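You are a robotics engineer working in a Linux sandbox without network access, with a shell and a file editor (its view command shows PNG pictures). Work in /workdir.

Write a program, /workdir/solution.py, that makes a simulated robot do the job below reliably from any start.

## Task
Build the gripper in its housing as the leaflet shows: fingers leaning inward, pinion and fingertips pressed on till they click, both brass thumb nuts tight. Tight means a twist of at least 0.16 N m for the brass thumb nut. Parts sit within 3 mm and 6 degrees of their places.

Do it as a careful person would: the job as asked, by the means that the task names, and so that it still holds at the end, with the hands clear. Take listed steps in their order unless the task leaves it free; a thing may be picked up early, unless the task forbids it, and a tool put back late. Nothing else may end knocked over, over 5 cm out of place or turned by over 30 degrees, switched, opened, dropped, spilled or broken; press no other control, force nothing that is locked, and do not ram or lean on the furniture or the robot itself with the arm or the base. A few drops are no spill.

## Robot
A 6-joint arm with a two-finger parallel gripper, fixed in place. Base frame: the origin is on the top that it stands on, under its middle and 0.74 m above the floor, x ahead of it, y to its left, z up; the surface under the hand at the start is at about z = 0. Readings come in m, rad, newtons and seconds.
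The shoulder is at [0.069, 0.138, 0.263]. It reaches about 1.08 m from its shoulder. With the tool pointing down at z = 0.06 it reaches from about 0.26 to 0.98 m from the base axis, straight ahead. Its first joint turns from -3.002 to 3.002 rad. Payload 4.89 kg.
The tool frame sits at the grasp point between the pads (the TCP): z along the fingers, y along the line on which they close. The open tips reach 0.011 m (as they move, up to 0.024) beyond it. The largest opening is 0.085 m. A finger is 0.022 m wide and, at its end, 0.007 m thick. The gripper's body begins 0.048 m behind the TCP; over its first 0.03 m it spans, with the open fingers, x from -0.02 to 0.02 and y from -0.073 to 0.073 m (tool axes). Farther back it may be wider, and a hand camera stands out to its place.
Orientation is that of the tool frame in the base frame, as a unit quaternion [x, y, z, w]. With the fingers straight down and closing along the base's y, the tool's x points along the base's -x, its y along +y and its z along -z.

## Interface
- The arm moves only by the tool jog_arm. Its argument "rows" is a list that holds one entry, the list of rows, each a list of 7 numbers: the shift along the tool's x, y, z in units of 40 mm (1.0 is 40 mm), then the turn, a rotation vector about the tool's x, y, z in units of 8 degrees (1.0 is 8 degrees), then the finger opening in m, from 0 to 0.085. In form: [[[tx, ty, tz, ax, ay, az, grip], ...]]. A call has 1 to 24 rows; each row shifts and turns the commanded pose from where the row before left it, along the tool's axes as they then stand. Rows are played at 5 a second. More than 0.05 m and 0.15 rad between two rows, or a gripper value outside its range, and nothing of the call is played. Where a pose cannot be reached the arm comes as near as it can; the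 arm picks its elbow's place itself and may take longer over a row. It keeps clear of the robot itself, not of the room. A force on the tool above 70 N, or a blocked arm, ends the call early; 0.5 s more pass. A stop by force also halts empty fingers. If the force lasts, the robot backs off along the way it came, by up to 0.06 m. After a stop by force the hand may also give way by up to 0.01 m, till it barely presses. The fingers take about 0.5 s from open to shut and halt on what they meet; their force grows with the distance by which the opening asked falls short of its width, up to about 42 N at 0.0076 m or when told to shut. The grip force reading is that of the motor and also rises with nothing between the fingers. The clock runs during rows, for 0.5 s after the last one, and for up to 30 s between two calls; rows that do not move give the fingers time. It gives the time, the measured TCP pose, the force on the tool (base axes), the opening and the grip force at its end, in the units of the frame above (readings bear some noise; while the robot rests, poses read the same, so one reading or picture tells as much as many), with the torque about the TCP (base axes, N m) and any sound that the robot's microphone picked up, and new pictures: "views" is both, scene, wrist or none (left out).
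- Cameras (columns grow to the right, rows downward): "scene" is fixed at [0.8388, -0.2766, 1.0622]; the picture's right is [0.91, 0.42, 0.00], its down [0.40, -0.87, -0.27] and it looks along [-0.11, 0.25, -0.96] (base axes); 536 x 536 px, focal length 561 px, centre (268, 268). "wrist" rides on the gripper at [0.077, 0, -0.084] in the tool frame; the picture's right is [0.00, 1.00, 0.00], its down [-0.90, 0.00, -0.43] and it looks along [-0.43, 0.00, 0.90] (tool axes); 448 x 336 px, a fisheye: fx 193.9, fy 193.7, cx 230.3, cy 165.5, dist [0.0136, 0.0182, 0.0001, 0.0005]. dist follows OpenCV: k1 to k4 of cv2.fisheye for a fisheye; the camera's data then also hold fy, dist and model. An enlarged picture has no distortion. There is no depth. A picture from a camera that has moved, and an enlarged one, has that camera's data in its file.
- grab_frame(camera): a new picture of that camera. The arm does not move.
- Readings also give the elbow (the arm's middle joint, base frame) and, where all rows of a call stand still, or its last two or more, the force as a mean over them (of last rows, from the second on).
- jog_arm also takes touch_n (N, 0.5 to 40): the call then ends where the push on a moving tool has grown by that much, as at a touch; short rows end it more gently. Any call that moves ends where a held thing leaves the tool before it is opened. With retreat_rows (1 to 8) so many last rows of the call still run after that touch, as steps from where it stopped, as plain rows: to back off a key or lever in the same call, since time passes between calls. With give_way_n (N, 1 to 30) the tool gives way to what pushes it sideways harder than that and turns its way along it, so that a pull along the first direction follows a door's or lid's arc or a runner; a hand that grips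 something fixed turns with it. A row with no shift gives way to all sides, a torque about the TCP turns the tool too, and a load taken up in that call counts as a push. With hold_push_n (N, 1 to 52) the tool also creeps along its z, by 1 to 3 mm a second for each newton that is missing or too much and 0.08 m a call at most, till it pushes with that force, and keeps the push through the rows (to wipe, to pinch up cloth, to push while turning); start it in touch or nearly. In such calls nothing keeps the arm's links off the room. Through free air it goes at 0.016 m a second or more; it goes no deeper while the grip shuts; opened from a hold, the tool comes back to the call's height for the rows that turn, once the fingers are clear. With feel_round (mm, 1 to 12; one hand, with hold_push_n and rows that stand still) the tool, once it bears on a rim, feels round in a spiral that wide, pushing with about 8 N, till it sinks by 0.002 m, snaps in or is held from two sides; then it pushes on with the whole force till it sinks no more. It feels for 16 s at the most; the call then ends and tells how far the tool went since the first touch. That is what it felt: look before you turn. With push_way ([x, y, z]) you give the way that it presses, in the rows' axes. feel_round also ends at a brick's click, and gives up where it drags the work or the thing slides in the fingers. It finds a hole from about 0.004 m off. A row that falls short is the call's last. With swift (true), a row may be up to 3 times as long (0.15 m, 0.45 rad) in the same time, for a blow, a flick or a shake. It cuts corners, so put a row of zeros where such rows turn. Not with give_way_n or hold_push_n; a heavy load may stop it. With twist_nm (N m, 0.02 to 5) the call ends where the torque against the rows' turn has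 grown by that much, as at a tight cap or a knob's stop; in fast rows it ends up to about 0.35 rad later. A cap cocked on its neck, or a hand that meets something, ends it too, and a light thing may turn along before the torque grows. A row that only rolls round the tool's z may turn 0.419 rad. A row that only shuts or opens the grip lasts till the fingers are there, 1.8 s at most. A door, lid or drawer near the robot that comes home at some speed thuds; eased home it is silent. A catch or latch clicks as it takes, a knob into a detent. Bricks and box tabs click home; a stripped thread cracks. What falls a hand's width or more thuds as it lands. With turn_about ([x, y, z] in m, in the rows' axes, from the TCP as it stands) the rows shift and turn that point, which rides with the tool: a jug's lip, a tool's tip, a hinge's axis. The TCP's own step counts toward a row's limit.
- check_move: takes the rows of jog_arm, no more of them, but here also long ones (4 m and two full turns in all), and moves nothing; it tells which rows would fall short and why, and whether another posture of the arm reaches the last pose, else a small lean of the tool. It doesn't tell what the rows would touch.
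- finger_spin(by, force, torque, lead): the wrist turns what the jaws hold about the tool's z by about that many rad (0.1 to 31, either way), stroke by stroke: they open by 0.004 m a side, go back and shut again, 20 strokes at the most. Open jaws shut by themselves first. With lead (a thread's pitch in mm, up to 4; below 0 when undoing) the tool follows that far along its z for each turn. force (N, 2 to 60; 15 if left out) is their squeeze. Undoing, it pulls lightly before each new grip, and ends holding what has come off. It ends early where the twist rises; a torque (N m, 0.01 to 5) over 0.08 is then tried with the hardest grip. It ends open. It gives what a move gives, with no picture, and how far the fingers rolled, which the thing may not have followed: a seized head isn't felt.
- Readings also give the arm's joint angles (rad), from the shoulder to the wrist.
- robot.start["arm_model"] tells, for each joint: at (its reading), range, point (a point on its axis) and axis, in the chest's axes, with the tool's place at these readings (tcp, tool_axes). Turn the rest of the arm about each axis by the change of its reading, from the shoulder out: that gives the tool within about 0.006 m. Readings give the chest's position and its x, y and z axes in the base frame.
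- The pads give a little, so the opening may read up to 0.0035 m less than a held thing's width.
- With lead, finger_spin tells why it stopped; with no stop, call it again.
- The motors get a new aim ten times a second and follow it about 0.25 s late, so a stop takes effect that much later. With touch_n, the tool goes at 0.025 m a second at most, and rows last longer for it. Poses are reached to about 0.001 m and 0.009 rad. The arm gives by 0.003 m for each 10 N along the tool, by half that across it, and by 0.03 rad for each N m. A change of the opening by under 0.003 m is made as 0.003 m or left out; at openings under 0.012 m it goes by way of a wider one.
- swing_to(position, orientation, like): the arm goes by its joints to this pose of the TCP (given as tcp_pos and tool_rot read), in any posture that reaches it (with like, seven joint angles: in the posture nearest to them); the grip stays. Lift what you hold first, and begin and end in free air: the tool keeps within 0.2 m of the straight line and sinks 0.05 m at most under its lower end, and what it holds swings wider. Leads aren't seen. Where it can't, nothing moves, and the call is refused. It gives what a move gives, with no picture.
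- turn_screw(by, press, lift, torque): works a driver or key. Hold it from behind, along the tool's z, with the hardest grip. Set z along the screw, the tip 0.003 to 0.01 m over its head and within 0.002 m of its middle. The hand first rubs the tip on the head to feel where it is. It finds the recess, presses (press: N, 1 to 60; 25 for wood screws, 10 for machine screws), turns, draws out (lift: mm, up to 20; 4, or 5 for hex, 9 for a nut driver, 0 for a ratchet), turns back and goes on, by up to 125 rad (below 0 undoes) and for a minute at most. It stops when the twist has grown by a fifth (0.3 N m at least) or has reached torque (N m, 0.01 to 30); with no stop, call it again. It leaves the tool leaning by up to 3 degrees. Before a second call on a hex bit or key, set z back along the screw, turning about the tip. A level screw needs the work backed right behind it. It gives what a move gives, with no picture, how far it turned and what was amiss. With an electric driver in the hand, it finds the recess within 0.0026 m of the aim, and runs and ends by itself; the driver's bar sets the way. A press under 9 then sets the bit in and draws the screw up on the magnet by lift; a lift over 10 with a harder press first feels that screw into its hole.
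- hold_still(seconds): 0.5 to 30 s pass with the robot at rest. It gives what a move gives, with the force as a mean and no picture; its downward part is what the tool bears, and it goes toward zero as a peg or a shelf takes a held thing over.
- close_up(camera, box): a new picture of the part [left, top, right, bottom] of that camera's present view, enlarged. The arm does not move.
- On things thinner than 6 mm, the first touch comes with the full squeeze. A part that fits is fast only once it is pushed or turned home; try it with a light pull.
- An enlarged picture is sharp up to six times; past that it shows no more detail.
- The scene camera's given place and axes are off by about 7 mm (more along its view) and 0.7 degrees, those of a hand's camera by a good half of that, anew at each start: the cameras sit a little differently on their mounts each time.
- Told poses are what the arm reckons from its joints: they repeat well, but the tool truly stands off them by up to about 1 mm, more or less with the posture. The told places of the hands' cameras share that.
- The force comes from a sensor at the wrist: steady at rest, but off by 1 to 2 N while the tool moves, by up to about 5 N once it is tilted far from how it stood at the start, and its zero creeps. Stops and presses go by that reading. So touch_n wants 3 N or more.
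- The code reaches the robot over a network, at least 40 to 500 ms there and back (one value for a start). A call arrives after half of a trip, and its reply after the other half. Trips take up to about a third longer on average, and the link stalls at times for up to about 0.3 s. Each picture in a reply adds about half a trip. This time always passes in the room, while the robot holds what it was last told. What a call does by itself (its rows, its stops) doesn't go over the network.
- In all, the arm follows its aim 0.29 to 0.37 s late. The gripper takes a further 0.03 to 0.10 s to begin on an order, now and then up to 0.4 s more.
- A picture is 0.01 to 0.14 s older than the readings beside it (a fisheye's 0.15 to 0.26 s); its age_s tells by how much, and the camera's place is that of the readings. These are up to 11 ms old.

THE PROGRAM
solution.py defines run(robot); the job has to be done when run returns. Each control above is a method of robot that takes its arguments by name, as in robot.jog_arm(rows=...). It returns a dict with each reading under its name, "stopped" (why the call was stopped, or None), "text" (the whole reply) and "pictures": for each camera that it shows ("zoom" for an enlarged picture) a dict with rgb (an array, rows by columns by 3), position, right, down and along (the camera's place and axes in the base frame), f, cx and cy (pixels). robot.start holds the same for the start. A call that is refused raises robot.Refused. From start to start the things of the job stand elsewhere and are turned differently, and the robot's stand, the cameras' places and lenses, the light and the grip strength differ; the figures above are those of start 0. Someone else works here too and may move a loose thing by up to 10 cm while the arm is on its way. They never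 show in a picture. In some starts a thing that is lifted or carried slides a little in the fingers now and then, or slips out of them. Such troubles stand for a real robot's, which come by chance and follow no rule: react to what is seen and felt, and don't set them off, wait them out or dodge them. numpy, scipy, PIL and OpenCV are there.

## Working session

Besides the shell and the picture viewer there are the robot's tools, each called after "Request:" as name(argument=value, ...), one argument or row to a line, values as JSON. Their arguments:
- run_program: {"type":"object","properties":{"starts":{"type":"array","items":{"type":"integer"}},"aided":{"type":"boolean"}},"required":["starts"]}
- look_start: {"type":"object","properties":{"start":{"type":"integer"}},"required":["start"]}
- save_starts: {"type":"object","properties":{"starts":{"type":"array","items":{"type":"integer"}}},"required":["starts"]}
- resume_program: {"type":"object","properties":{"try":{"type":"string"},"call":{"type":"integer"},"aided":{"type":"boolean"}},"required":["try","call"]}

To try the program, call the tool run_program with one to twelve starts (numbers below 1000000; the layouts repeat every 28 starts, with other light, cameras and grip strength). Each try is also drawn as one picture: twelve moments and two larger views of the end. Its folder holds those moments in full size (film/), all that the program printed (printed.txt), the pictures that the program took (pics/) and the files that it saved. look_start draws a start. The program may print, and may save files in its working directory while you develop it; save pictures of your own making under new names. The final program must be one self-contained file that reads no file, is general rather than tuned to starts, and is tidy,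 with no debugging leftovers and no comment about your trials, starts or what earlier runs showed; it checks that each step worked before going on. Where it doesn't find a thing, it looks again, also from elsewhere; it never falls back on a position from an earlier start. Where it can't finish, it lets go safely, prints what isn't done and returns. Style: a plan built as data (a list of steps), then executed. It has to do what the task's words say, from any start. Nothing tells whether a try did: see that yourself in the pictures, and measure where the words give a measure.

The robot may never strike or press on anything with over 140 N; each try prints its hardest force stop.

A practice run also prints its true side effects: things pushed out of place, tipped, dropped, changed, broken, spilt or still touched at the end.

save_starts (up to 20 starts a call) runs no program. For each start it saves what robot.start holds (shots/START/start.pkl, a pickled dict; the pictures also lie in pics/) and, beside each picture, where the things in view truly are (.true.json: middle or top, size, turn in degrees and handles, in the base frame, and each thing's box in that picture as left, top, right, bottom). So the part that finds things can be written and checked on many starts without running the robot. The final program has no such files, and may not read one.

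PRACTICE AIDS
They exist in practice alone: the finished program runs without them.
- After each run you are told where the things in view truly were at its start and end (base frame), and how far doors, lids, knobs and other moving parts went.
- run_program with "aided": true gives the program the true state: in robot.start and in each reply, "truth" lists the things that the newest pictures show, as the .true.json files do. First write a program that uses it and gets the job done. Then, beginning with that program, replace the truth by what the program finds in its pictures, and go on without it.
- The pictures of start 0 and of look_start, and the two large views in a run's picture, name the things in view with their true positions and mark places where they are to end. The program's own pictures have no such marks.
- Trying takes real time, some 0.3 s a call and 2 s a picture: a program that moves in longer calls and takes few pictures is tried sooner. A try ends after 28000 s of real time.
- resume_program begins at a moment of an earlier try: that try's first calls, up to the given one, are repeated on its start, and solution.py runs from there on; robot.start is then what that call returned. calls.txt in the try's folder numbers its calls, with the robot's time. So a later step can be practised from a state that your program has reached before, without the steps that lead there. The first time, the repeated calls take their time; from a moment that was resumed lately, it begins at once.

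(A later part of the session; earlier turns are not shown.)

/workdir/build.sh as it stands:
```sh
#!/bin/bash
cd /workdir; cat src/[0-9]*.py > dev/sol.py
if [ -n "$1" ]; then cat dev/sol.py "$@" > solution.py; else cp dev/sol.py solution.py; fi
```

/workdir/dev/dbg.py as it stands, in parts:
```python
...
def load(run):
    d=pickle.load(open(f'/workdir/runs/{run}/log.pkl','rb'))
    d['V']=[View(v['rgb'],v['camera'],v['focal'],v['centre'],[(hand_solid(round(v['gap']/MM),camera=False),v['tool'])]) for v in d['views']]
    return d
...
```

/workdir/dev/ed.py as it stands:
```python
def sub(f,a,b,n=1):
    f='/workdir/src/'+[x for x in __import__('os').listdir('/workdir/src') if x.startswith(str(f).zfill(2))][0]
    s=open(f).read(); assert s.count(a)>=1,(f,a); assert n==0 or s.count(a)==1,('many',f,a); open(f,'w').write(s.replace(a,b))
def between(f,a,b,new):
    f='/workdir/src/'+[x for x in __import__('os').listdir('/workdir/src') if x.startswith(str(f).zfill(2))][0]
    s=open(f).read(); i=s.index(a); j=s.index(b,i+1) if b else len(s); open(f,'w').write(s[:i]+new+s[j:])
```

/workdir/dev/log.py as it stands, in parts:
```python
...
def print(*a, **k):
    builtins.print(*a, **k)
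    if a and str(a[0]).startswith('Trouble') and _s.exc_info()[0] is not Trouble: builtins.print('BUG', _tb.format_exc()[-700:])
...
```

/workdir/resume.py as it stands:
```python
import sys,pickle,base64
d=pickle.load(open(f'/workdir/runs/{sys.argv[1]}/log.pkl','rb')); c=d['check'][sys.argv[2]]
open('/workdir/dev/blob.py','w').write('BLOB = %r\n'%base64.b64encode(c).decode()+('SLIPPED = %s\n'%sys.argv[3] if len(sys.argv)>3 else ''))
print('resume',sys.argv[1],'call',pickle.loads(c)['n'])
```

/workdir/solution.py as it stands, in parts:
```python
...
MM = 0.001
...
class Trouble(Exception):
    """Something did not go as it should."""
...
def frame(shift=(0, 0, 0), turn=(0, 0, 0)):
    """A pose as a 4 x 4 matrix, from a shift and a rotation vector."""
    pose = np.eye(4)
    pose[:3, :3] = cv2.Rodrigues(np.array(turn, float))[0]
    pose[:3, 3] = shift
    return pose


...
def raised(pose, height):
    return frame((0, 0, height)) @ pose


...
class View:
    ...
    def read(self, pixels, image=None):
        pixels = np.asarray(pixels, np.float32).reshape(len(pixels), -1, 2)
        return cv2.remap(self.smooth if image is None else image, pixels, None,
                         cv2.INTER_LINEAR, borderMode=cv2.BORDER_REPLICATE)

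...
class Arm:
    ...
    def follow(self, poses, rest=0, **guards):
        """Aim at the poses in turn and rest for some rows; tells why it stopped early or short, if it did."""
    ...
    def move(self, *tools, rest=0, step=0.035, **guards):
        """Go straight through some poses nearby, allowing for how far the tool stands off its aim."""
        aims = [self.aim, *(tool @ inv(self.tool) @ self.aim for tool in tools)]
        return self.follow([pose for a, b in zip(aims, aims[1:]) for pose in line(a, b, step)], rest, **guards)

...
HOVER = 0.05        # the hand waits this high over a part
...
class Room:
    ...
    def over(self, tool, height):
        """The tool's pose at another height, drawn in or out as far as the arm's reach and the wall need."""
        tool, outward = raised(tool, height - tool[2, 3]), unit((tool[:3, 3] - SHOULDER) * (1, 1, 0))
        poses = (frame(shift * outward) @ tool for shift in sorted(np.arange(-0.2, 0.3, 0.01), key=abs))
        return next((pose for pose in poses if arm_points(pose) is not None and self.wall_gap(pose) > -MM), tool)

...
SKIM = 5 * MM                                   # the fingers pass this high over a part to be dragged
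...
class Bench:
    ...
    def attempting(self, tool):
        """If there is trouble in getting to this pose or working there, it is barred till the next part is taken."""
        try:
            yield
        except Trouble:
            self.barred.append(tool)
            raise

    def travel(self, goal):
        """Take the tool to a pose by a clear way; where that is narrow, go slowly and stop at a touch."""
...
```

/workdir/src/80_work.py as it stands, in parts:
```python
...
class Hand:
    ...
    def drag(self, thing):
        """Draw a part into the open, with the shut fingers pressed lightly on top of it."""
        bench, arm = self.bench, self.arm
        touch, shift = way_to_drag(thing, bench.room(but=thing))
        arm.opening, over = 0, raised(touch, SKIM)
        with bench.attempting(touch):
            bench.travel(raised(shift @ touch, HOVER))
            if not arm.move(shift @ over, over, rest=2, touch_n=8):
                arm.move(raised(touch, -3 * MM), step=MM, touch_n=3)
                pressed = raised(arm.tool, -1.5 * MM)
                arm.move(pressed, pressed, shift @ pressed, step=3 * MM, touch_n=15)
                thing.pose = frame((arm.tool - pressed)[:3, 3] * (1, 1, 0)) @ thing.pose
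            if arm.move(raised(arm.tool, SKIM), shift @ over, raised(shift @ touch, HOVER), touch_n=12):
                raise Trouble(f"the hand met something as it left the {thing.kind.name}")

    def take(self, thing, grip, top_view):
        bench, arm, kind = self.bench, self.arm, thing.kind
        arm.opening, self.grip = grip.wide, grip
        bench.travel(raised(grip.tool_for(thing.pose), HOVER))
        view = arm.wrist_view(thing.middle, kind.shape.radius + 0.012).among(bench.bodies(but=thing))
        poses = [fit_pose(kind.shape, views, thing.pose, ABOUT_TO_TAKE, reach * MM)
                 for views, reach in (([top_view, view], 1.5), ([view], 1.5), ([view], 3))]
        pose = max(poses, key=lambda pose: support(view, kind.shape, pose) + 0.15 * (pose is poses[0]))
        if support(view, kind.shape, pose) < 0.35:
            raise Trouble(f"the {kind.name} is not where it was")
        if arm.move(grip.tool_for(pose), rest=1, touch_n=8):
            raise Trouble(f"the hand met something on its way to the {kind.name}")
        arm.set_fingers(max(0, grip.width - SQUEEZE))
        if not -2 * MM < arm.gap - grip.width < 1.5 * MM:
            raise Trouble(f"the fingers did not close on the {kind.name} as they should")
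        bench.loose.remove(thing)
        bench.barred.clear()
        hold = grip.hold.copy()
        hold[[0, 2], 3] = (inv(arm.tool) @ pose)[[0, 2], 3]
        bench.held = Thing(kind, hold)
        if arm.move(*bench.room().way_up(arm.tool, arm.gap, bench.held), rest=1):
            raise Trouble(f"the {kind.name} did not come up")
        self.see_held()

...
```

```bash
cd /workdir; sed -n 1,76p src/80_work.py; cat src/50_arm.py; grep -n "def way_to_drag" -A40 src/65_grips.py
```

```text
# ---------------------------------------------------------------- handling the parts

SQUEEZE = 8 * MM    # the opening asked falls short of the width by this much
PITCH = 1 * MM      # of the studs' thread
TIGHT = 0.25        # N m, well over the least that counts as tight

# How far a pose may be off in a fit: three shifts and three turns.
NEARLY_KNOWN = (MM, MM, MM, 0.1 * DEG, 0.1 * DEG, 0.3 * DEG)
ABOUT_TO_TAKE = (3 * MM, 3 * MM, 0.5 * MM, 1e-5, 1e-5, 5 * DEG)
HELD = (0.5 * MM, 0.2 * MM, 0.5 * MM, 0.03 * DEG, 0.05 * DEG, 0.2 * DEG)
SLID = (0.5 * MM, 0.2 * MM, 3 * MM, 0.03 * DEG, 3 * DEG, 0.2 * DEG)
TURNED = (3 * MM, 0.2 * MM, 3 * MM, 0.03 * DEG, 5 * DEG, 0.2 * DEG)
PUT_IN = (2 * MM, 2 * MM, 2 * MM, 0.1 * DEG, 0.1 * DEG, 2 * DEG)
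ASKEW = (4 * MM, 4 * MM, 4 * MM, 5 * DEG, 5 * DEG, 5 * DEG)

# The parts that can still move once they are in: a step of that motion, and how far their pose may be off.
PLAY = {PINION: (spin(6.7 * DEG), (0.5 * MM, 0.5 * MM, 0.1 * MM, 1e-5, 1e-5, 5 * DEG)),
        RACK: (frame(1.5 * MM * EX), (2 * MM, 0.7 * MM, 0.1 * MM, 1e-5, 1e-5, DEG))}


def pose_in_hand(view, shape, known, tool):
    """The pose of a held part: the known one, unless the picture speaks clearly for a slide or a turn."""
    options = [(1, known), (1, fit_pose(shape, [view], known, HELD, MM, tool, MM))]
    downward = tool @ frame(turn=np.arctan2(-tool[2, 0], -tool[2, 2]) * EY)
    for x, z in product((0, -2.5 * MM, 2.5 * MM), np.arange(-2.5, 11, 2.5) * MM):
        pose = fit_pose(shape, [view], frame(downward[:3, :3] @ (x, 0, z)) @ known, SLID, 1.5 * MM, downward, MM)
        options.append(((0.55 if x else 0.65) - 6 * apart(pose, known)[0], pose))
    if support(view, shape, options[1][1]) < 0.6:
        for x, z, turn in product(*[np.arange(-8, 9, 4) * MM] * 2, (-9 * DEG, 0, 9 * DEG)):
            turned = tool @ frame((x, 0, z), turn * EY) @ inv(tool) @ known
            options.append((0.62, fit_pose(shape, [view], turned, TURNED, 2.5 * MM, tool)))
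    return max(options, key=lambda option: option[0] * support(view, shape, option[1]))[1]


class Hand:
    """Takes parts, carries them and sets them down."""

    def __init__(self, bench):
        self.bench, self.arm = bench, bench.arm
        self.grip = None

    @property
    def carried(self):
        """The held part, with its pose in the base frame."""
        return Thing(self.bench.held.kind, self.arm.tool @ self.bench.held.pose)

    @property
    def present_grip(self):
        """The grip after any slide. One up between the fingers is left out: they then touch the table first."""
        hold = self.bench.held.pose.copy()
        hold[2, 3] = max(hold[2, 3], self.grip.hold[2, 3])
        return replace(self.grip, hold=hold)

    def tool_for(self, pose):
        return pose @ inv(self.bench.held.pose)

    def is_holding(self):
        return -4 * MM < self.arm.gap - self.grip.width < 2.5 * MM

    def fetch(self, thing, view, seat):
        """Take a part so that it can go on its seat, first moving it to a better place if need be."""
        bench, kind = self.bench, thing.kind
        for _ in range(7):
            grip, way = next_move(thing, seat, bench.room(but=thing))
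            if grip is None:
                self.drag(thing)
            else:
                with bench.attempting(grip.tool_for(thing.pose)):
                    self.take(thing, grip, view)
                if way is None:
                    return
                with bench.attempting(self.tool_for(way.pose)):
                    thing = self.set_down(way)
            thing, view = bench.find(kind, thing)
        raise Trouble(f"the {kind.name} does not come to lie handy")

# ---------------------------------------------------------------- the arm and its cameras

class Arm:
    """Moves the tool, works the fingers and takes pictures.

    `aim` is the pose that the arm was told, `tool` the pose that it has.
    """

    def __init__(self, robot):
        self.robot = robot
        self.lens = robot.start["pictures"]["wrist"]
        self.opening = min(WIDEST, robot.start["finger_gap"])
        self.note(robot.start)
        self.aim = self.tool
        self.told_mount = inv(self.tool) @ camera_pose(self.lens)
        self.mount_error = np.eye(4)
        self.pictures = 1
        self.clicked = False

    @property
    def mount(self):
        return self.told_mount @ self.mount_error

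    def note(self, reply):
        self.tool = frame(reply["tcp_pos"], Rotation.from_quat(reply["tool_rot"]).as_rotvec())
        self.gap = reply["finger_gap"]

    def call(self, control, **arguments):
        try:
            reply = getattr(self.robot, control)(**arguments)
        except self.robot.Refused as refusal:
            raise Trouble(f"{control} was refused: {refusal}") from None
        self.note(reply)
        self.clicked |= any(sound in str(reply.get("heard")) for sound in ("snap", "click"))
        return reply

    def follow(self, poses, rest=0, **guards):
        """Aim at the poses in turn and rest for some rows; tells why it stopped early or short, if it did."""
        aims = [self.aim, *poses, *rest * (poses[-1:] or [self.aim])]
        for first in range(0, len(aims) - 1, 24):
            leg = aims[first:first + 25]
            steps = [inv(a) @ b for a, b in zip(leg, leg[1:])]
            rows = [np.r_[step[:3, 3] / 0.04, turn_of(step) / (8 * DEG), self.opening].tolist() for step in steps]
            stopped = self.call("jog_arm", rows=[rows], **guards)["stopped"]
            distance, angle = apart(leg[-1], self.tool)
            if poses and (distance > 8 * MM or angle > 4 * DEG):
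                stopped = stopped or "it fell short"
            self.aim = self.tool if stopped or distance > 2.5 * MM or angle > 1.2 * DEG else leg[-1]
            if stopped:
                return stopped
        return None

    def move(self, *tools, rest=0, step=0.035, **guards):
        """Go straight through some poses nearby, allowing for how far the tool stands off its aim."""
        aims = [self.aim, *(tool @ inv(self.tool) @ self.aim for tool in tools)]
        return self.follow([pose for a, b in zip(aims, aims[1:]) for pose in line(a, b, step)], rest, **guards)

    def rise(self, height, **options):
        return self.move(raised(self.tool, height), **options)

    def swing_by(self, turn):
        """Turn the arm about its shoulder; it ends within the range in which ways can be planned."""
        heading = heading_of(self.tool)
        turn = np.clip(heading + turn, 0.1 - HEADING_LIMIT, HEADING_LIMIT - 0.1) - heading
        if turn:
            self.move(swung(self.tool, turn), rest=2, touch_n=12)

    def unfold(self):
        """An arm that starts by reaching back past its shoulder is turned from the mast and brought over the top."""
        first_joint = self.robot.start["joint angles"][0]
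        if abs(heading_of(self.tool) - first_joint) > 1:
            poses = [swung(self.aim, turn) for turn in np.linspace(0, -first_joint, 40)]
            for x, z in ((-0.2, 0.6), (0.15, 0.65), (0.32, 0.52)):
                poses += [frame(shift) @ poses[-1] for shift in np.linspace(0, (x, SIDESTEP, z) - poses[-1][:3, 3], 16)]
            if stopped := self.follow(poses, rest=2, touch_n=12):
                raise Trouble(f"the arm could not unfold: {stopped}")

    def set_fingers(self, opening):
        self.opening = float(np.clip(opening, 0, WIDEST))
        self.follow([], rest=3)

    def scene_view(self):
        picture = self.robot.grab_frame(camera="scene")["pictures"]["scene"]
        return View(picture["rgb"], camera_pose(picture), picture["f"], (picture["cx"], picture["cy"]))

    def wrist_view(self, point, radius):
        """An enlarged picture of the ball round a point, from where the hand stands."""
        lens, size = self.lens, np.array(self.lens["rgb"].shape[1::-1])
        local = apply(inv(self.tool @ self.mount), point)
        off_axis = np.arctan2(norm(local[:2]), local[2])
        bent = off_axis * np.polyval([*lens["dist"][::-1], 1], off_axis ** 2)
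        half = np.clip(lens["f"] * np.arctan(radius / norm(local)), size[0] / 12, size[1] / 2.4)
        centre = np.clip((lens["cx"], lens["cy"]) + lens["f"] * bent * unit(local[:2]), half, size - half)
        window = np.r_[centre - half, centre + half].round().astype(int).tolist()
        picture = self.robot.close_up(camera="wrist", box=window)["pictures"]["zoom"]
        self.steady_by(camera_pose(picture))
        return View(picture["rgb"], self.tool @ self.mount, picture["f"], (picture["cx"], picture["cy"]),
                    [(hand_solid(round(self.gap / MM), camera=False), self.tool)])

    def steady_by(self, camera):
        """The camera's told place is steadier than the tool's, so take the tool's from it."""
        self.pictures += 1
        self.told_mount = part_way(self.told_mount, inv(self.tool) @ camera, 1 / self.pictures)
        self.tool = camera @ inv(self.told_mount)


243:def way_to_drag(thing, room):
244-    """For a part that cannot be gripped: a pose with the shut fingers on it, and the shift that draws it clear."""
245-    shape = thing.kind.shape
246-    points = apply(thing.pose, shape.cloud)
247-    points = points[np.argsort(-points[:, 2])]
248-    tops = points[np.unique(np.round(points[:, :2] / (shape.radius / 3)), axis=0, return_index=True)[1]]
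249-    tops = tops[np.argsort(norm((tops - apply(thing.pose, shape.mass_centre))[:, :2], axis=1))]
250-
251-    def off_part(tool):
252-        return hand_solid(0).distance(apply(inv(tool), points)).min()
253-
254-    def is_free(tool):
255-        over = raised(tool, SKIM)
256-        return off_part(over) > MM and all(room.clearance(pose, 0) > LEAST_GAP for pose in (tool, over))
257-
258-    slides = slides_for(thing, room)[:6] if room.height_of(*thing.body) < 3 * MM else []
259-    for top, tilt, heading in product(tops if slides else [], TILTS, HEADINGS):
260-        lowest_edge = (-9.5 * MM * np.sign(tilt), 0, finger_reach(0))
261-        tool = frame(top, heading * EZ) @ frame(turn=(np.pi + tilt) * EY) @ inv(frame(lowest_edge))
262-        if off_part(tool) > -1.5 * MM and not room.bars(tool) and is_free(tool):
263-            for slide in slides:
264-                if all(is_free(shift @ tool) for shift in slide) and room.clear_down_to(slide[-1] @ tool, [0]) > MM:
265-                    return tool, slide[-1]
266-    raise Trouble(f"the hand cannot get at the {thing.kind.name}")
267-
268-
```

```bash
cd /workdir; grep -n "cover plate" runs/074_start168/full.txt | head -40; sed -n 195,260p runs/074_start168/calls.txt | cut -c1-200
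```

```text
63:== cover plate call 198 t 420.2 cpu 129
64:   inspect cover plate q 0.76 -> 0.70 [1050.   -1.    8.] up 1.00 pic 87
65:Trouble: the fingers did not close on the cover plate as they should.
66:   inspect cover plate q 0.03 -> None pic 90
67:   inspect cover plate q 0.72 -> 0.68 [1112.   37.    8.] up 1.00 pic 92
68:   DRAGGED cover plate to [1062.   37.    8.] tilt 35 call 219
69:   inspect cover plate q 0.08 -> None pic 94
70:   study cover plate [1062.   38.    8.] -> None pic 97 cpu 209
71:   inspect cover plate q 0.73 -> 0.70 [1112.   37.    8.] up 1.00 pic 99
73:   DRAGGED cover plate to [1062.   37.    8.] tilt 35 call 236
74:   inspect cover plate q 0.09 -> None pic 101
75:   study cover plate [1061.   36.    8.] -> None pic 104 cpu 266
76:   inspect cover plate q 0.73 -> 0.70 [1112.   37.    8.] up 1.00 pic 106
78:   DRAGGED cover plate to [1062.   37.    8.] tilt 35 call 253
79:   inspect cover plate q 0.10 -> None pic 108
80:   study cover plate [1062.   37.    8.] -> None pic 111 cpu 327
81:   inspect cover plate q 0.73 -> 0.71 [1113.   37.    8.] up 1.00 pic 113
83:   DRAGGED cover plate to [1062.   37.    8.] tilt 35 call 270
84:   inspect cover plate q 0.10 -> None pic 115
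85:   study cover plate [1061.   37.    8.] -> None pic 118 cpu 386
86:   inspect cover plate q 0.73 -> 0.69 [1113.   37.    8.] up 1.00 pic 120
87:   DRAGGED cover plate to [1062.   37.    8.] tilt 35 call 287
88:   inspect cover plate q 0.10 -> None pic 122
89:   study cover plate [1062.   37.    8.] -> None pic 125 cpu 442
90:   inspect cover plate q 0.73 -> 0.70 [1113.   37.    8.] up 1.00 pic 127
92:   DRAGGED cover plate to [1062.   37.    8.] tilt 35 call 304
93:   inspect cover plate q 0.11 -> None pic 129
94:   study cover plate [1061.   36.    8.] -> None pic 132 cpu 477
95:   inspect cover plate q 0.73 -> 0.70 [1113.   37.    8.] up 1.00 pic 134
96:   DRAGGED cover plate to [1062.   36.    8.] tilt 35 call 321
97:   inspect cover plate q 0.09 -> None pic 136
98:   study cover plate [1062.   37.    8.] -> None pic 139 cpu 503
99:   inspect cover plate q 0.73 -> 0.70 [1114.   37.    8.] up 1.00 pic 141
100:Trouble: the cover plate does not come to lie handy.
101:   inspect cover plate q 0.73 -> 0.70 [1114.   37.    8.] up 1.00 pic 143
103:   DRAGGED cover plate to [1064.   37.    8.] tilt 35 call 344
104:   inspect cover plate q 0.02 -> None pic 145
105:   study cover plate [1065.   36.    8.] -> None pic 148 cpu 532
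106:   inspect cover plate q 0.73 -> 0.71 [1114.   37.    8.] up 1.00 pic 150
108:   DRAGGED cover plate to [1064.   37.    8.] tilt 35 call 361
195 417.9 s jog_arm
196 420.2 s jog_arm
197 420.4 s close_up
198 420.9 s close_up
199 425.7 s jog_arm
200 425.8 s close_up
201 431.1 s close_up
202 446.2 s jog_arm
203 446.4 s close_up
204 450.0 s jog_arm
205 451.8 s jog_arm
206 453.1 s jog_arm
207 454.7 s jog_arm
208 457.6 s jog_arm
209 461.9 s jog_arm
210 462.1 s close_up
211 468.7 s close_up
212 476.9 s jog_arm
213 477.1 s close_up
214 481.5 s close_up
215 491.7 s jog_arm
216 496.7 s jog_arm
217 499.3 s jog_arm
218 504.0 s jog_arm
219 507.0 s jog_arm
220 509.9 s jog_arm
221 510.1 s close_up
222 517.0 s close_up
223 525.8 s jog_arm
224 526.0 s close_up
225 529.7 s jog_arm
226 529.9 s close_up
227 534.2 s jog_arm
228 534.4 s close_up
229 567.9 s jog_arm
230 568.2 s close_up
231 573.1 s close_up
232 582.6 s jog_arm
233 587.6 s jog_arm
234 590.2 s jog_arm
235 594.9 s jog_arm
236 598.0 s jog_arm
237 600.9 s jog_arm
238 601.1 s close_up
239 608.5 s close_up
240 618.1 s jog_arm
241 618.3 s close_up
242 622.1 s jog_arm
243 622.5 s close_up
244 626.8 s jog_arm
245 627.0 s close_up
246 661.3 s jog_arm
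247 661.5 s close_up
248 666.6 s close_up
249 678.4 s jog_arm
250 683.5 s jog_arm
251 686.0 s jog_arm
252 690.6 s jog_arm
253 693.7 s jog_arm
254 696.6 s jog_arm
255 696.8 s close_up
256 703.9 s close_up
257 713.6 s jog_arm
258 713.8 s close_up
259 717.6 s jog_arm
260 717.8 s close_up
```

```bash
cd /workdir; sed -n 108,135p runs/074_start168/full.txt; python - <<'E'
import pickle,numpy as np
d=pickle.load(open('/workdir/runs/074_start168/log.pkl','rb'))
print(d.keys())
c=d['calls'] if 'calls' in d else None
for i in list(range(213,221))+list(range(230,238)):
    x=c[i]
    print(i, {k:(v if k not in('rows',) else '') for k,v in x.items() if k not in ('pictures',)} if isinstance(x,dict) else str(x)[:600])
E
```

```text
   DRAGGED cover plate to [1064.   37.    8.] tilt 35 call 361
   inspect cover plate q 0.06 -> None pic 152
   study cover plate [1063.   40.    8.] -> None pic 155 cpu 555
   inspect cover plate q 0.73 -> 0.70 [1114.   37.    8.] up 1.00 pic 157
   #376 jog_arm {'touch_n': 3} | stopped in row 9: the force on the tool changed by as much as was asked | {} z 40.9 F [-1.8, 1.5, 1.2] gap 0.0
   DRAGGED cover plate to [1064.   36.    8.] tilt 35 call 378
   inspect cover plate q 0.01 -> None pic 159
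   study cover plate [1066.   37.    8.] -> None pic 162 cpu 581
   inspect cover plate q 0.73 -> 0.71 [1115.   37.    8.] up 1.00 pic 164
   #393 jog_arm {'touch_n': 3} | stopped in row 8: the force on the tool changed by as much as was asked | {} z 41.1 F [-1.6, 1.8, 0.3] gap 0.0
   DRAGGED cover plate to [1064.   36.    8.] tilt 35 call 395
   inspect cover plate q 0.02 -> None pic 166
   study cover plate [1065.   35.    8.] -> None pic 169 cpu 607
   inspect cover plate q 0.73 -> 0.70 [1115.   37.    8.] up 1.00 pic 171
   #410 jog_arm {'touch_n': 3} | stopped in row 8: the force on the tool changed by as much as was asked | {} z 40.3 F [-1.1, 1.2, 0.6] gap 0.0
   DRAGGED cover plate to [1065.   37.    8.] tilt 35 call 412
   inspect cover plate q 0.03 -> None pic 173
   study cover plate [1064.   38.    8.] -> None pic 176 cpu 635
   inspect cover plate q 0.73 -> 0.70 [1115.   37.    8.] up 1.00 pic 178
   OFF None 3.1 mm 0.4 deg 8 0 {'touch_n': 3} at [1.09 0.04 0.04] call 427
   DRAGGED cover plate to [1066.   38.    8.] tilt 35 call 429
   inspect cover plate q 0.01 -> None pic 180
   study cover plate [1067.   36.    8.] -> None pic 183 cpu 664
   inspect cover plate q 0.73 -> 0.71 [1116.   37.    8.] up 1.00 pic 185
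   #444 jog_arm {'touch_n': 3} | stopped in row 9: the force on the tool changed by as much as was asked | {} z 40.7 F [-1.2, 0.7, 0.4] gap 0.0
   DRAGGED cover plate to [1066.   37.    8.] tilt 35 call 446
   inspect cover plate q 0.01 -> None pic 187
   study cover plate [1065.   36.    8.] -> None pic 190 cpu 693
dict_keys(['views', 'check', 'H', 'L', 'E'])Traceback (most recent call last):
  File "<stdin>", line 6, in <module>
TypeError: 'NoneType' object is not subscriptable
```

```bash
cd /workdir; cat dev/log.py; grep -l DRAGGED runs/*/full.txt | tail -30
```

```text
# ---- dev logging
import pickle, time, base64
np.set_printoptions(precision=2, suppress=True, linewidth=170)
LOG, CHECK, TAG = [], {}, ['']
ALLK = {k.name: k for k in (*SOUGHT, HOUSING, LEAFLET)}
class Counted:
    def __init__(self, robot, n=0):
        self.r, self.n, self.start, self.Refused, self.t = robot, n, robot.start, robot.Refused, 0
    def __getattr__(self, name):
        def f(**k):
            self.n += 1
            r = getattr(self.r, name)(**k)
            self.t = r.get('time_s', self.t); self.last = r
            if name not in ('jog_arm', 'close_up', 'grab_frame') or r['stopped'] or r.get('heard') or 'hold_push_n' in k or VERBOSE[0]:
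                extra = {a: b for a, b in r.items() if a not in ('stopped', 'text', 'pictures', 'time_s', 'tcp_pos', 'tool_rot', 'force', 'torque', 'finger_gap', 'grasp_force', 'joint angles', 'elbow', 'chest position', 'chest axes', 'truth') and not a.startswith(('joints allow', 'stopped in'))}
                if name != 'close_up': print(f'   #{self.n} {name}', {a: b for a, b in k.items() if a != 'rows'}, '|', str(r['stopped']).split('; the commanded')[0], '|', extra, 'z %.1f' % (r['tcp_pos'][2] * 1000), 'F', r['force'], 'gap %.1f' % (r['finger_gap'] * 1000))
            return r
        return f
VERBOSE = [False]
import builtins, sys as _s, traceback as _tb
def print(*a, **k):
    builtins.print(*a, **k)
    if a and str(a[0]).startswith('Trouble') and _s.exc_info()[0] is not Trouble: builtins.print('BUG', _tb.format_exc()[-700:])
_wv = Arm.wrist_view
def _logged(self, point, radius):
    import sys
    v = _wv(self, point, radius)
    f = sys._getframe(1); tag = f.f_code.co_name + '<' + f.f_back.f_code.co_name.replace('g', '', f.f_back.f_code.co_name == 'g')
    LOG.append(dict(rgb=v.rgb, camera=v.camera, focal=v.focal, centre=v.centre + 0.5, tool=self.tool, gap=self.gap, t=self.robot.t, n=self.robot.n, tag=tag, step=TAG[0]))
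    return v
Arm.wrist_view = _logged
def six(p): return np.r_[p[:3, 3] / MM, turn_of(p) / DEG]
def pack(t): return t and (t.kind.name, t.pose, t.support)
def unpack(t): return t and Thing(ALLK[t[0]], t[1], t[2])
def checkpoint(w, name):
    b, a = w.bench, w.arm
    CHECK[name] = pickle.dumps(dict(n=a.robot.n, housing=pack(b.housing), leaflet=pack(b.leaflet), held=pack(b.held), loose=[pack(t) for t in b.loose],
        seats={k: (s, pack(t)) for k, (s, t) in w.done.items()}, fallen=[k.name for k in b.fallen], grip=w.hand.grip and vars(w.hand.grip),
        arm={k: v for k, v in vars(a).items() if k not in ('robot', 'lens')}, lens={**a.lens, 'rgb': np.zeros((336, 448, 0))}))
    print(f'== {name} call {a.robot.n} t {a.robot.t} cpu {time.process_time():.0f}')
def restore(robot, blob):
    c = pickle.loads(base64.b64decode(blob))
    a = Arm.__new__(Arm); vars(a).update(c['arm']); a.robot = Counted(robot, c['n']); a.lens = c['lens']
    b = Bench(a); w = Builder(b)
    b.housing, b.leaflet, b.held, b.loose = unpack(c['housing']), unpack(c['leaflet']), unpack(c['held']), [unpack(t) for t in c['loose']]
    w.done = {k: (s, unpack(t)) for k, (s, t) in c['seats'].items()}; b.fitted = [t for _, t in w.done.values()]
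    b.fallen = {ALLK[k] for k in c['fallen']}; w.hand.grip = c['grip'] and Grip(**c['grip'])
    return w
def dump(**k):
    pickle.dump(dict(views=LOG, check=CHECK, **k), open('log.pkl', 'wb'))
def after(cls, name):
    def deco(f):
        orig = getattr(cls, name)
        def g(self, *a, **k):
            pre = self.bench.held.pose if name == 'see_held' else None
            r = orig(self, *a, **k)
            try: f(self, r, *a[:f.__code__.co_argcount - 2 - (name == 'see_held')], **({'pre': pre} if name == 'see_held' else {}))
            except Exception as e: print('HOOK', name, repr(e))
            return r
        setattr(cls, name, g)
    return deco
@after(Hand, 'see_held')
def _(self, r, pre):
    h = self.bench.held; LOG[-1].update(kind=h.kind.name, before=pre, after=h.pose)
    if apart(h.pose,pre)[0]>0.8*MM or apart(h.pose,pre)[1]>DEG: print('   SLID', np.r_[(h.pose - pre)[:3, 3] / MM, turn_of(h.pose @ inv(pre)) / DEG], 'q %.2f gap %.1f' % (h.support, self.arm.gap / MM), 'pic', len(LOG) - 1)
@after(Hand, 'take')
def _(self, r, thing, grip, view):
    h = self.bench.held; pass
    print('   took w%.0f tilt %.0f' % (grip.width / MM, tilt_of(self.arm.tool) / DEG), np.r_[(h.pose - grip.hold)[:3, 3] / MM, turn_of(h.pose @ inv(grip.hold)) / DEG], 'q %.2f gap %.1f' % (h.support, self.arm.gap / MM), 'pic', len(LOG) - 1)
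@after(Builder, 'line_up')
def _(self, seen, step, seat): print('   lined', six(inv(seen) @ self.hand.carried.pose), 'seen', six(inv(seat) @ seen)[:3], 'pic', len(LOG) - 1)
def _entered(self, seen, step, seat): self.seat = seat; print('   entered', six(inv(seen) @ self.hand.carried.pose))
after(Builder, 'enter')(_entered); after(Builder, 'mesh')(_entered)
@after(Builder, 'lower_to')
def _(self, r, seat):
    if self.bench.held.kind is RACK: print('   dab', six(inv(seat) @ self.hand.carried.pose)[:3], self.arm.robot.last['force'])
@after(Builder, 'keep_track_of')
def _(self, r, name):
    meant, t = self.done[name]
    if t.kind in PLAY: print('   tracked', name, six(inv(meant) @ t.pose)[[0, 1, 5]], 'pic', len(LOG) - 1)
@after(Builder, 'press')
def _(self, r, seen): print('   pressed', r, six(inv(seen) @ self.hand.carried.pose)[:3])
@after(Builder, 'screw')
def _(self, r, seen): print('   screwed', r, '%.1f' % (seen / MM))
@after(Builder, 'measure')
def _(self, r, t, place): LOG[-1].update(found=pack(t)); print('   measured', six(inv(place) @ t.pose), 'q %.2f' % t.support, 'pic', len(LOG) - 1)
@after(Bench, 'inspect')
def _(self, r, guess):
    t = r[0]; LOG[-1].update(found=pack(t))
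    print('   inspect', guess.kind.name, 'q %.2f' % guess.support, '->', t and '%.2f %s up %.2f' % (t.support, (t.middle / MM).round(), t.pose[2, 2]), 'pic', len(LOG) - 1)
def show_loose(b):
    print('loose:', '; '.join('%s %.2f (%.0f %.0f)' % (t.kind.name[-5:], t.support, *t.middle[:2] / MM) for t in b.loose if t.kind is not ROLLER))
@after(Bench, 'calibrate')
def _(self, r): print('housing', six(self.housing.pose), 'mount', six(self.arm.mount_error))
_co = Builder.carry_out
def _carry(self, step):
    if step.name in self.done: return
    if len(self.done) >= globals().get('UPTO', 99): return
    TAG[0] = step.name
    if not CHECK: show_loose(self.bench)
    if step.name not in CHECK: checkpoint(self, step.name)
    return _co(self, step)
Builder.carry_out = _carry
_run, _B = run, Builder
def run(robot):
    import sys, io, traceback
    g = globals(); keep = []; out, buf = sys.stdout, io.StringIO(); sys.stdout = buf
    try:
        if 'BLOB' in g:
            w = restore(robot, BLOB); keep.append(w); w.bench.get_to_know = lambda: None
            if 'SLIPPED' in g:
                kind = PLAN[len(w.done)].kind; w.arm.robot.n = SLIPPED; w.arm.note(robot.start); w.arm.aim = w.arm.tool
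                w.bench.loose.remove(max((t for t in w.bench.loose if t.kind is kind), key=lambda t: t.support))
                w.bench.held = Thing(kind, frame()); w.hand.grip = Grip(frame(), 0.03, 0.04, 0); w.hand.recover()
            g['Arm'], g['Bench'], g['Builder'] = (lambda r: w.arm), (lambda a: w.bench), (lambda b: w)
            _run(robot)
        else:
            g['Builder'] = lambda b: keep.append(_B(b)) or keep[0]
            _run(Counted(robot))
    except Exception: print('CRASH', traceback.format_exc()[-900:])
    finally:
        sys.stdout = out; open('full.txt', 'w').write(buf.getvalue())
        print('\n'.join(l for l in buf.getvalue().split('\n') if not l.startswith(('   ', '==', 'The ', 'loose', 'housing')) or 'SLID' in l)[-1200:], 'done', len(keep[0].done))
        b = keep[0].bench
        dump(H=b.housing and b.housing.pose, L=b.leaflet and b.leaflet.pose, E=b.arm.mount_error)
@after(Bench, 'study')
def _(self, r, kind, point):
    t = r[0]; LOG[-1].update(study=(kind.name, point), found=pack(t), fitted=[pack(t) for t in self.fitted], loose=[pack(x) for x in self.loose if x is not t])
    print('   study', kind.name, (point / MM).round(), '->', t and '%.2f %s up %s' % (t.support, (t.middle / MM).round(), t.pose[2, :3]), 'pic', len(LOG) - 1, 'cpu %.0f' % time.process_time())
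_fo = Arm.follow
def _follow(self, poses, rest=0, **g):
    r = _fo(self, poses, rest, **g)
    if poses and (not r or r == 'it fell short'):
        d, a = apart(poses[-1], self.tool)
        if d > 3 * MM or a > 1.5 * DEG: print('   OFF', r, '%.1f mm %.1f deg' % (d / MM, a / DEG), len(poses), rest, g, 'at', self.tool[:3, 3], 'call', self.robot.n)
    return r
Arm.follow = _follow
_wu = Room.way_up
def _way_up(self, *a):
    r = _wu(self, *a)
    if r[1:]: print('   DRAWN OUT %.0f' % (apart(r[0], r[1])[0] / MM))
    return r
Room.way_up = _way_up
@after(Hand, 'drag')
def _(self, r, t): print('   DRAGGED', t.kind.name, 'to', (t.middle / MM).round(), 'tilt %.0f' % (tilt_of(self.arm.tool) / DEG), 'call', self.arm.robot.n)
runs/055_start101/full.txt
runs/072_start155/full.txt
runs/074_start168/full.txt
```

```bash
cd /workdir; grep -n -B6 -A6 DRAGGED runs/072_start155/full.txt runs/055_start101/full.txt | cut -c1-220; grep -n "push_way\|hold_push" src/*.py; sed -n 135,160p runs/074_start168/full.txt | cut -c1-200
```

```text
runs/072_start155/full.txt-61-Trouble: the cover plate did not come up.
runs/072_start155/full.txt-62-   inspect cover plate q 0.52 -> 0.55 [ 910. -504.    8.] up 1.00 pic 90
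runs/072_start155/full.txt-63-Trouble: the cover plate is not where it was.
runs/072_start155/full.txt-64-   inspect cover plate q 0.08 -> None pic 94
runs/072_start155/full.txt-65-   inspect cover plate q 0.94 -> 0.89 [ 978. -511.    8.] up 1.00 pic 96
runs/072_start155/full.txt-66-   #215 jog_arm {'touch_n': 3} | stopped in row 8: the force on the tool changed by as much as was asked | {} z 42.2 F [1.4, -0.6, 1.3] gap 0.0
runs/072_start155/full.txt:67:   DRAGGED cover plate to [ 931. -528.    8.] tilt 35 call 217
runs/072_start155/full.txt-68-   inspect cover plate q 0.63 -> 0.65 [ 931. -528.    8.] up 1.00 pic 98
runs/072_start155/full.txt-69-   took w25 tilt 35 [0.02 0.06 1.55 0.   0.01 0.01] q 0.71 gap 26.0 pic 100
runs/072_start155/full.txt-70-   OFF None 4.5 mm 0.6 deg 21 2 {} at [ 0.53 -0.23  0.11] call 228
runs/072_start155/full.txt-71-   SLID [ 3.85 -0.05  4.76  0.    0.05  0.  ] q 0.56 gap 26.0 pic 102
runs/072_start155/full.txt-72-   #233 jog_arm {'touch_n': 3} | stopped in row 6: the force on the tool changed by as much as was asked | {} z 37.1 F [1.1, -1.0, -0.1] gap 26.0
runs/072_start155/full.txt-73-   inspect cover plate q 0.89 -> 0.88 [ 537. -241.    8.] up 1.00 pic 104
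--
runs/055_start101/full.txt-2-The pinion is in.
runs/055_start101/full.txt-3-The first rack is in.
runs/055_start101/full.txt-4-loose: inger 0.71 (775 456); ertip 0.66 (810 420); b nut 0.87 (608 201); plate 0.74 (451 111); inger 0.62 (727 297); ertip 0.67 (937 363); b nut 0.75 (548 280); rack 0.54 (622 427)
runs/055_start101/full.txt-5-== second rack call 151 t 319.6 cpu 5
runs/055_start101/full.txt-6-   inspect rack q 0.79 -> 0.74 [621. 427.   8.] up -0.75 pic 3
runs/055_start101/full.txt-7-   #159 jog_arm {'touch_n': 3} | stopped in row 8: the force on the tool changed by as much as was asked | {} z 41.3 F [-1.3, -0.2, 2.1] gap 0.0
runs/055_start101/full.txt:8:   DRAGGED rack to [597. 470.   8.] tilt 25 call 161
runs/055_start101/full.txt-9-   inspect rack q 0.24 -> 0.71 [604. 470.   8.] up -0.75 pic 5
runs/055_start101/full.txt-10-   #169 jog_arm {} | stopped in row 3: the held thing left the tool | {} z 77.4 F [-1.0, -0.4, 0.1] gap 4.2
runs/055_start101/full.txt-11-Trouble: the rack did not come up.
runs/055_start101/full.txt-12-   inspect rack q 0.72 -> 0.80 [596. 444.  16.] up 1.00 pic 10
runs/055_start101/full.txt-13-   took w15 tilt 0 [ 0.06  0.1   0.12 -0.    0.    0.12] q 0.72 gap 14.8 pic 12
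runs/055_start101/full.txt-14-   #191 jog_arm {'touch_n': 3} | stopped in row 7: the force on the tool changed by as much as was asked | {} z 27.8 F [-0.3, 0.2, 1.4] gap 14.8
src/80_work.py:341:                arm.follow([], rest=3, hold_push_n=force, **feeling)
src/80_work.py:342:        arm.follow([], rest=3, hold_push_n=2)
   study cover plate [1065.   36.    8.] -> None pic 190 cpu 693
   inspect cover plate q 0.73 -> 0.70 [1116.   37.    8.] up 1.00 pic 192
Trouble: the cover plate does not come to lie handy.
   inspect cover plate q 0.73 -> 0.70 [1116.   37.    8.] up 1.00 pic 194
   #467 jog_arm {'touch_n': 3} | stopped in row 9: the force on the tool changed by as much as was asked | {} z 40.3 F [-0.3, 1.4, 0.8] gap 0.0
   DRAGGED cover plate to [1066.   37.    8.] tilt 35 call 469
   inspect cover plate q 0.04 -> None pic 196
   study cover plate [1065.   37.    8.] -> None pic 199 cpu 732
   inspect cover plate q 0.73 -> 0.69 [1117.   37.    8.] up 1.00 pic 201
   #484 jog_arm {'touch_n': 3} | stopped in row 9: the force on the tool changed by as much as was asked | {} z 40.7 F [-0.4, 1.0, 0.0] gap 0.0
   DRAGGED cover plate to [1066.   37.    8.] tilt 35 call 486
   inspect cover plate q 0.05 -> None pic 203
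   study cover plate [1066.   38.    8.] -> None pic 206 cpu 763
   inspect cover plate q 0.73 -> 0.69 [1118.   37.    8.] up 1.00 pic 208
   DRAGGED cover plate to [1068.   37.    8.] tilt 35 call 503
   inspect cover plate q 0.01 -> None pic 210
   study cover plate [1068.   37.    8.] -> None pic 213 cpu 794
   inspect cover plate q 0.73 -> 0.71 [1118.   37.    8.] up 1.00 pic 215
   #518 jog_arm {'touch_n': 3} | stopped in row 8: the force on the tool changed by as much as was asked | {} z 30.4 F [-0.2, 0.9, 0.9] gap 0.0
   DRAGGED cover plate to [1068.   37.    8.] tilt 35 call 520
   inspect cover plate q 0.80 -> 0.79 [1068.   38.    8.] up 1.00 pic 217
   SLID [-0.73 -0.1  -0.46  0.    0.   -0.07] q 0.61 gap 29.5 pic 219
   took w29 tilt 25 [-0.11 -0.1  -0.14  0.    0.   -0.07] q 0.61 gap 29.5 pic 219
   #536 jog_arm {'touch_n': 3} | stopped in row 7: the force on the tool changed by as much as was asked | {} z 30.8 F [-0.8, 0.6, 0.8] gap 29.5
   inspect cover plate q 0.93 -> 0.90 [ 759. -230.    8.] up 1.00 pic 223
   took w16 tilt 0 [-0.22 -0.01  0.11  0.    0.   -0.04] q 0.81 gap 16.1 pic 225
```

```bash
cd /workdir; grep -n "barred\|def bars" -A3 src/60_room.py src/70_bench.py | head -70; grep -n "def attempting" -B2 -A16 src/70_bench.py; grep -n "^TILTS\|^HEADINGS\|^SKIM" src/*.py; grep -n "COVER" src/20_kinds.py; grep -n "def cover" -A14 src/20_kinds.py; sed -n 325,345p src/80_work.py
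```

```text
src/60_room.py:20:    def __init__(self, housing, bodies, barred=()):
src/60_room.py:21:        self.housing, self.table, self.barred = housing, housing[2, 3], barred
src/60_room.py-22-        self.margin = 0.0
src/60_room.py-23-        self.backward = unit(housing[:3, 1] * (1, 1, 0))
src/60_room.py-24-        # A robot that stands close to the wall may come as near to it as its own shoulder must.
--
src/60_room.py:38:    def bars(self, tool):
src/60_room.py:39:        return any(distance < 8 * MM and angle < 8 * DEG for distance, angle in map(partial(apart, tool), self.barred))
src/60_room.py-40-
src/60_room.py-41-    def gap_to(self, solid, pose, doubt=0.0):
src/60_room.py-42-        """The free space round a solid, up to 3 cm, less the doubt for each metre behind its origin."""
--
src/70_bench.py:29:        self.barred = []
src/70_bench.py-30-
src/70_bench.py-31-    @property
src/70_bench.py-32-    def table(self):
--
src/70_bench.py:43:        return Room(self.housing.pose, self.bodies(but), self.barred)
src/70_bench.py-44-
src/70_bench.py-45-    @contextmanager
src/70_bench.py-46-    def attempting(self, tool):
src/70_bench.py:47:        """If there is trouble in getting to this pose or working there, it is barred till the next part is taken."""
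src/70_bench.py-48-        try:
src/70_bench.py-49-            yield
src/70_bench.py-50-        except Trouble:
src/70_bench.py:51:            self.barred.append(tool)
src/70_bench.py-52-            raise
src/70_bench.py-53-
src/70_bench.py-54-    def travel(self, goal):
44-
45-    @contextmanager
46:    def attempting(self, tool):
47-        """If there is trouble in getting to this pose or working there, it is barred till the next part is taken."""
48-        try:
49-            yield
50-        except Trouble:
51-            self.barred.append(tool)
52-            raise
53-
54-    def travel(self, goal):
55-        """Take the tool to a pose by a clear way; where that is narrow, go slowly and stop at a touch."""
56-        arm, room, opening = self.arm, self.room(), max(self.arm.gap, self.arm.opening)
57-        poses = room.route(arm.aim, goal, opening, self.held)
58-        if poses is None:
59-            raise Trouble("there is no clear way for the arm")
60-        near = [room.clearance(pose, opening, self.held, -1, True) < 0.012 for pose in (arm.aim, *poses)]
61-        for narrow, leg in groupby(range(len(poses)), lambda i: near[i] or near[i + 1]):
62-            stopped = arm.follow([poses[i] for i in leg], rest=2, **{"touch_n": 12} if narrow else {})
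src/65_grips.py:6:TILTS = np.array([0, 15, -15, 25, -25, 35, -35, 45, -45, 55, -55, 65, -65]) * DEG
src/65_grips.py:7:HEADINGS = np.arange(0, 360, 20) * DEG
src/65_grips.py:12:SKIM = 5 * MM                                   # the fingers pass this high over a part to be dragged
97:COVER = Kind("cover plate", cover_shape(), "grey", [((0, 0, 11), EY, 15.6), ((0, 0, 11), EX, 25)],
                self.lower_to(aim, MM)
                if 2.5 * MM < self.height_over(seen) < 7 * MM:
                    self.push(8)
                if self.height_over(seen) < 3 * MM:
                    return seen
                arm.rise(clear - self.height_over(seen), rest=1)
        raise Trouble(f"the {step.name} does not go in")

    def lower_to(self, seat, pace=2 * MM):
        self.arm.move(self.hand.tool_for(raised(seat, -4 * MM)), step=pace, touch_n=4)

    def push(self, *forces, **feeling):
        """Push along the tool with these forces in turn, till something clicks; then ease off."""
        arm = self.arm
        for force in forces:
            if not arm.clicked:
                arm.follow([], rest=3, hold_push_n=force, **feeling)
        arm.follow([], rest=3, hold_push_n=2)

    def press(self, seat):
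        """Push the held part till it clicks, and take back what the push has shifted it sideways."""
```

```bash
cd /workdir; cp -r src /tmp/src_074; cat > /tmp/e1.py <<'E'
from ed import *
between(80,'        with bench.attempting(touch):\n            bench.travel(raised(shift @ touch','    def take(self','''        bench.barred.append(touch)
        bench.travel(raised(shift @ touch, HOVER))
        if not arm.move(shift @ over, over, rest=2, touch_n=8):
            arm.move(raised(touch, -3 * MM), step=MM, touch_n=3)
            pressing = {"hold_push_n": 6, "push_way": (-touch[2, :3]).tolist()}
            arm.follow([], rest=5, **pressing)
            pressed = arm.tool
            arm.move(shift @ pressed, step=3 * MM, touch_n=15, **pressing)
            thing.pose = frame((arm.tool - pressed)[:3, 3] * (1, 1, 0)) @ thing.pose
        clear = frame((0, 0, over[2, 3] - arm.tool[2, 3])) @ arm.tool
        if arm.move(clear, shift @ over, raised(shift @ touch, HOVER), touch_n=12):
            raise Trouble(f"the hand met something as it left the {thing.kind.name}")

''')
sub(80,'''        clear = frame((0, 0, over[2, 3] - arm.tool[2, 3])) @ arm.tool
''','''        clear = raised(arm.tool, max(SKIM, over[2, 3] - arm.tool[2, 3]))
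''')
sub(80,'''"""Draw a part into the open, with the shut fingers pressed lightly on top of it."""''','''"""Draw a part into the open, with the shut fingers pressed lightly on top of it; each spot is tried once."""''')
E
cd dev; python -c "exec(open('/tmp/e1.py').read())"; cd ..; python resume.py 074_start168 "cover plate"; echo "UPTO = 5" >> dev/blob.py; ./build.sh dev/log.py dev/blob.py; python -m py_compile solution.py; sed -n 77,96p src/80_work.py
```

```text
resume 074_start168 call 198
    def drag(self, thing):
        """Draw a part into the open, with the shut fingers pressed lightly on top of it; each spot is tried once."""
        bench, arm = self.bench, self.arm
        touch, shift = way_to_drag(thing, bench.room(but=thing))
        arm.opening, over = 0, raised(touch, SKIM)
        bench.barred.append(touch)
        bench.travel(raised(shift @ touch, HOVER))
        if not arm.move(shift @ over, over, rest=2, touch_n=8):
            arm.move(raised(touch, -3 * MM), step=MM, touch_n=3)
            pressing = {"hold_push_n": 6, "push_way": (-touch[2, :3]).tolist()}
            arm.follow([], rest=5, **pressing)
            pressed = arm.tool
            arm.move(shift @ pressed, step=3 * MM, touch_n=15, **pressing)
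            thing.pose = frame((arm.tool - pressed)[:3, 3] * (1, 1, 0)) @ thing.pose
        clear = raised(arm.tool, max(SKIM, over[2, 3] - arm.tool[2, 3]))
        if arm.move(clear, shift @ over, raised(shift @ touch, HOVER), touch_n=12):
            raise Trouble(f"the hand met something as it left the {thing.kind.name}")

    def take(self, thing, grip, top_view):
        bench, arm, kind = self.bench, self.arm, thing.kind
```

Request:
resume_program(
  try="074_start168",
  call=198,
)

```text
start 168: the program ran to its end; ended at 588 s after 67 calls; force stops 0; side effects: none; picture: runs/075_start168/film.png
truly, at the start (base frame, m): servo middle [0.835, 0.108, 0.022], turned -110.0 degrees; toothed rack middle [0.985, -0.258, 0.016], turned 47.0 degrees; gripper finger middle [0.546, -0.072, 0.032], turned 69.0 degrees; toothed rack middle [0.895, -0.07, 0.016], turned -162.0 degrees; gripper finger middle [0.476, -0.251, 0.032], turned -125.0 degrees; cover plate middle [1.051, -0.001, 0.009], turned -42.0 degrees; pinion middle [0.79, -0.133, 0.005], turned -107.0 degrees; fingertip middle [0.582, 0.061, 0.008], turned 58.0 degrees; fingertip middle [0.859, 0.034, 0.008], turned 134.0 degrees; brass thumb nut middle [0.913, -0.172, 0.007], turned 144.0 degrees; brass thumb nut middle [1.061, -0.103, 0.007], turned 143.0 degrees
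truly, at the end (base frame, m): servo middle [0.77, -0.02, 0.054], turned 0.0 degrees; toothed rack middle [0.779, -0.01, 0.086], turned -180.0 degrees; gripper finger middle [0.546, -0.072, 0.032], turned 69.0 degrees; toothed rack middle [0.739, -0.031, 0.086], turned 0.0 degrees; gripper finger middle [0.476, -0.251, 0.032], turned -125.0 degrees; cover plate middle [0.76, -0.02, 0.089], turned 0.0 degrees; fingertip middle [0.582, 0.061, 0.008], turned 58.0 degrees; fingertip middle [0.859, 0.034, 0.008], turned 134.0 degrees; brass thumb nut middle [0.913, -0.172, 0.007], turned 144.0 degrees; brass thumb nut middle [1.061, -0.103, 0.007], turned 143.0 degrees; leaflet middle [0.757, 0.256, 0.133], turned -1.0 degrees; roller middle [1.12, -0.11, 0.008], turned 0.0 degrees
Trouble: the fingers did not close on the cover plate as they should.
   SLID [ 2.37 -0.03 -2.96  0.01  3.07 -0.06] q 0.49 gap 29.3 pic 12
 done 5
BUG NoneType: None
```

```bash
cd /workdir; cut -c1-230 runs/075_start168/full.txt
```

```text
The servo is in.
The pinion is in.
The first rack is in.
The second rack is in.
loose: inger 0.62 (545 -72); b nut 0.78 (1060 -104); b nut 0.73 (912 -172); plate 0.79 (1050 -1); servo 0.46 (946 166); ertip 0.51 (858 34); ertip 0.64 (581 61); inger 0.71 (475 -251)
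== cover plate call 198 t 0 cpu 1
   inspect cover plate q 0.73 -> 0.67 [1050.   -1.    8.] up 1.00 pic 1
Trouble: the fingers did not close on the cover plate as they should.
   inspect cover plate q 0.04 -> None pic 4
   inspect cover plate q 0.73 -> 0.70 [1112.   37.    8.] up 1.00 pic 6
   #217 jog_arm {'touch_n': 3} | stopped in row 9: the force on the tool changed by as much as was asked | {} z 40.8 F [-1.6, 0.4, 0.8] gap 0.0
   #218 jog_arm {'hold_push_n': 6, 'push_way': [-0.5735764363510462, -0.0, 0.8191520442889918]} | None | {'mean force': [-2.28, 0.41, 4.76]} z 40.7 F [-1.8, 0.4, 5.8] gap 0.0
   #219 jog_arm {'touch_n': 15, 'hold_push_n': 6, 'push_way': [-0.5735764363510462, -0.0, 0.8191520442889918]} | None | {} z 30.2 F [2.6, 1.1, 5.3] gap 0.0
   OFF it fell short 10.6 mm 0.2 deg 17 0 {'touch_n': 15, 'hold_push_n': 6, 'push_way': [-0.5735764363510462, -0.0, 0.8191520442889918]} at [1.04 0.04 0.03] call 219
   OFF None 4.4 mm 0.4 deg 4 0 {'touch_n': 12} at [1.04 0.04 0.09] call 220
   DRAGGED cover plate to [1062.   36.    8.] tilt 35 call 220
   inspect cover plate q 0.11 -> 0.82 [1082.   37.    8.] up 1.00 pic 8
   took w29 tilt 35 [ 0.1  -0.07  0.28 -0.    0.    0.02] q 0.52 gap 29.5 pic 10
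   SLID [ 2.37 -0.03 -2.96  0.01  3.07 -0.06] q 0.49 gap 29.3 pic 12
   #236 jog_arm {'touch_n': 3} | stopped in row 6: the force on the tool changed by as much as was asked | {} z 30.9 F [-1.0, 0.4, 1.1] gap 29.3
   inspect cover plate q 0.92 -> 0.81 [ 762. -231.    8.] up 1.00 pic 14
   took w16 tilt 0 [ 0.05 -0.03 -0.15  0.    0.    0.  ] q 0.76 gap 16.1 pic 16
   lined [ 0.31  0.01 15.85 -0.04  0.29 -0.16] seen [0.07 0.13 0.04] pic 21
   #256 jog_arm {'touch_n': 4} | stopped in row 10: the force on the tool changed by as much as was asked | {} z 110.2 F [0.1, -0.2, 1.0] gap 16.1
   entered [ 1.14  0.07 -0.12  0.23 -0.13  0.24]
   measured [ 0.16 -0.04  0.12  0.24 -0.11  0.38] q 0.84 pic 25
The cover plate is in.
The first thumb nut is in.
The second thumb nut is in.
The first finger is in.
The second finger is in.
The first fingertip is in.
The second fingertip is in.
```

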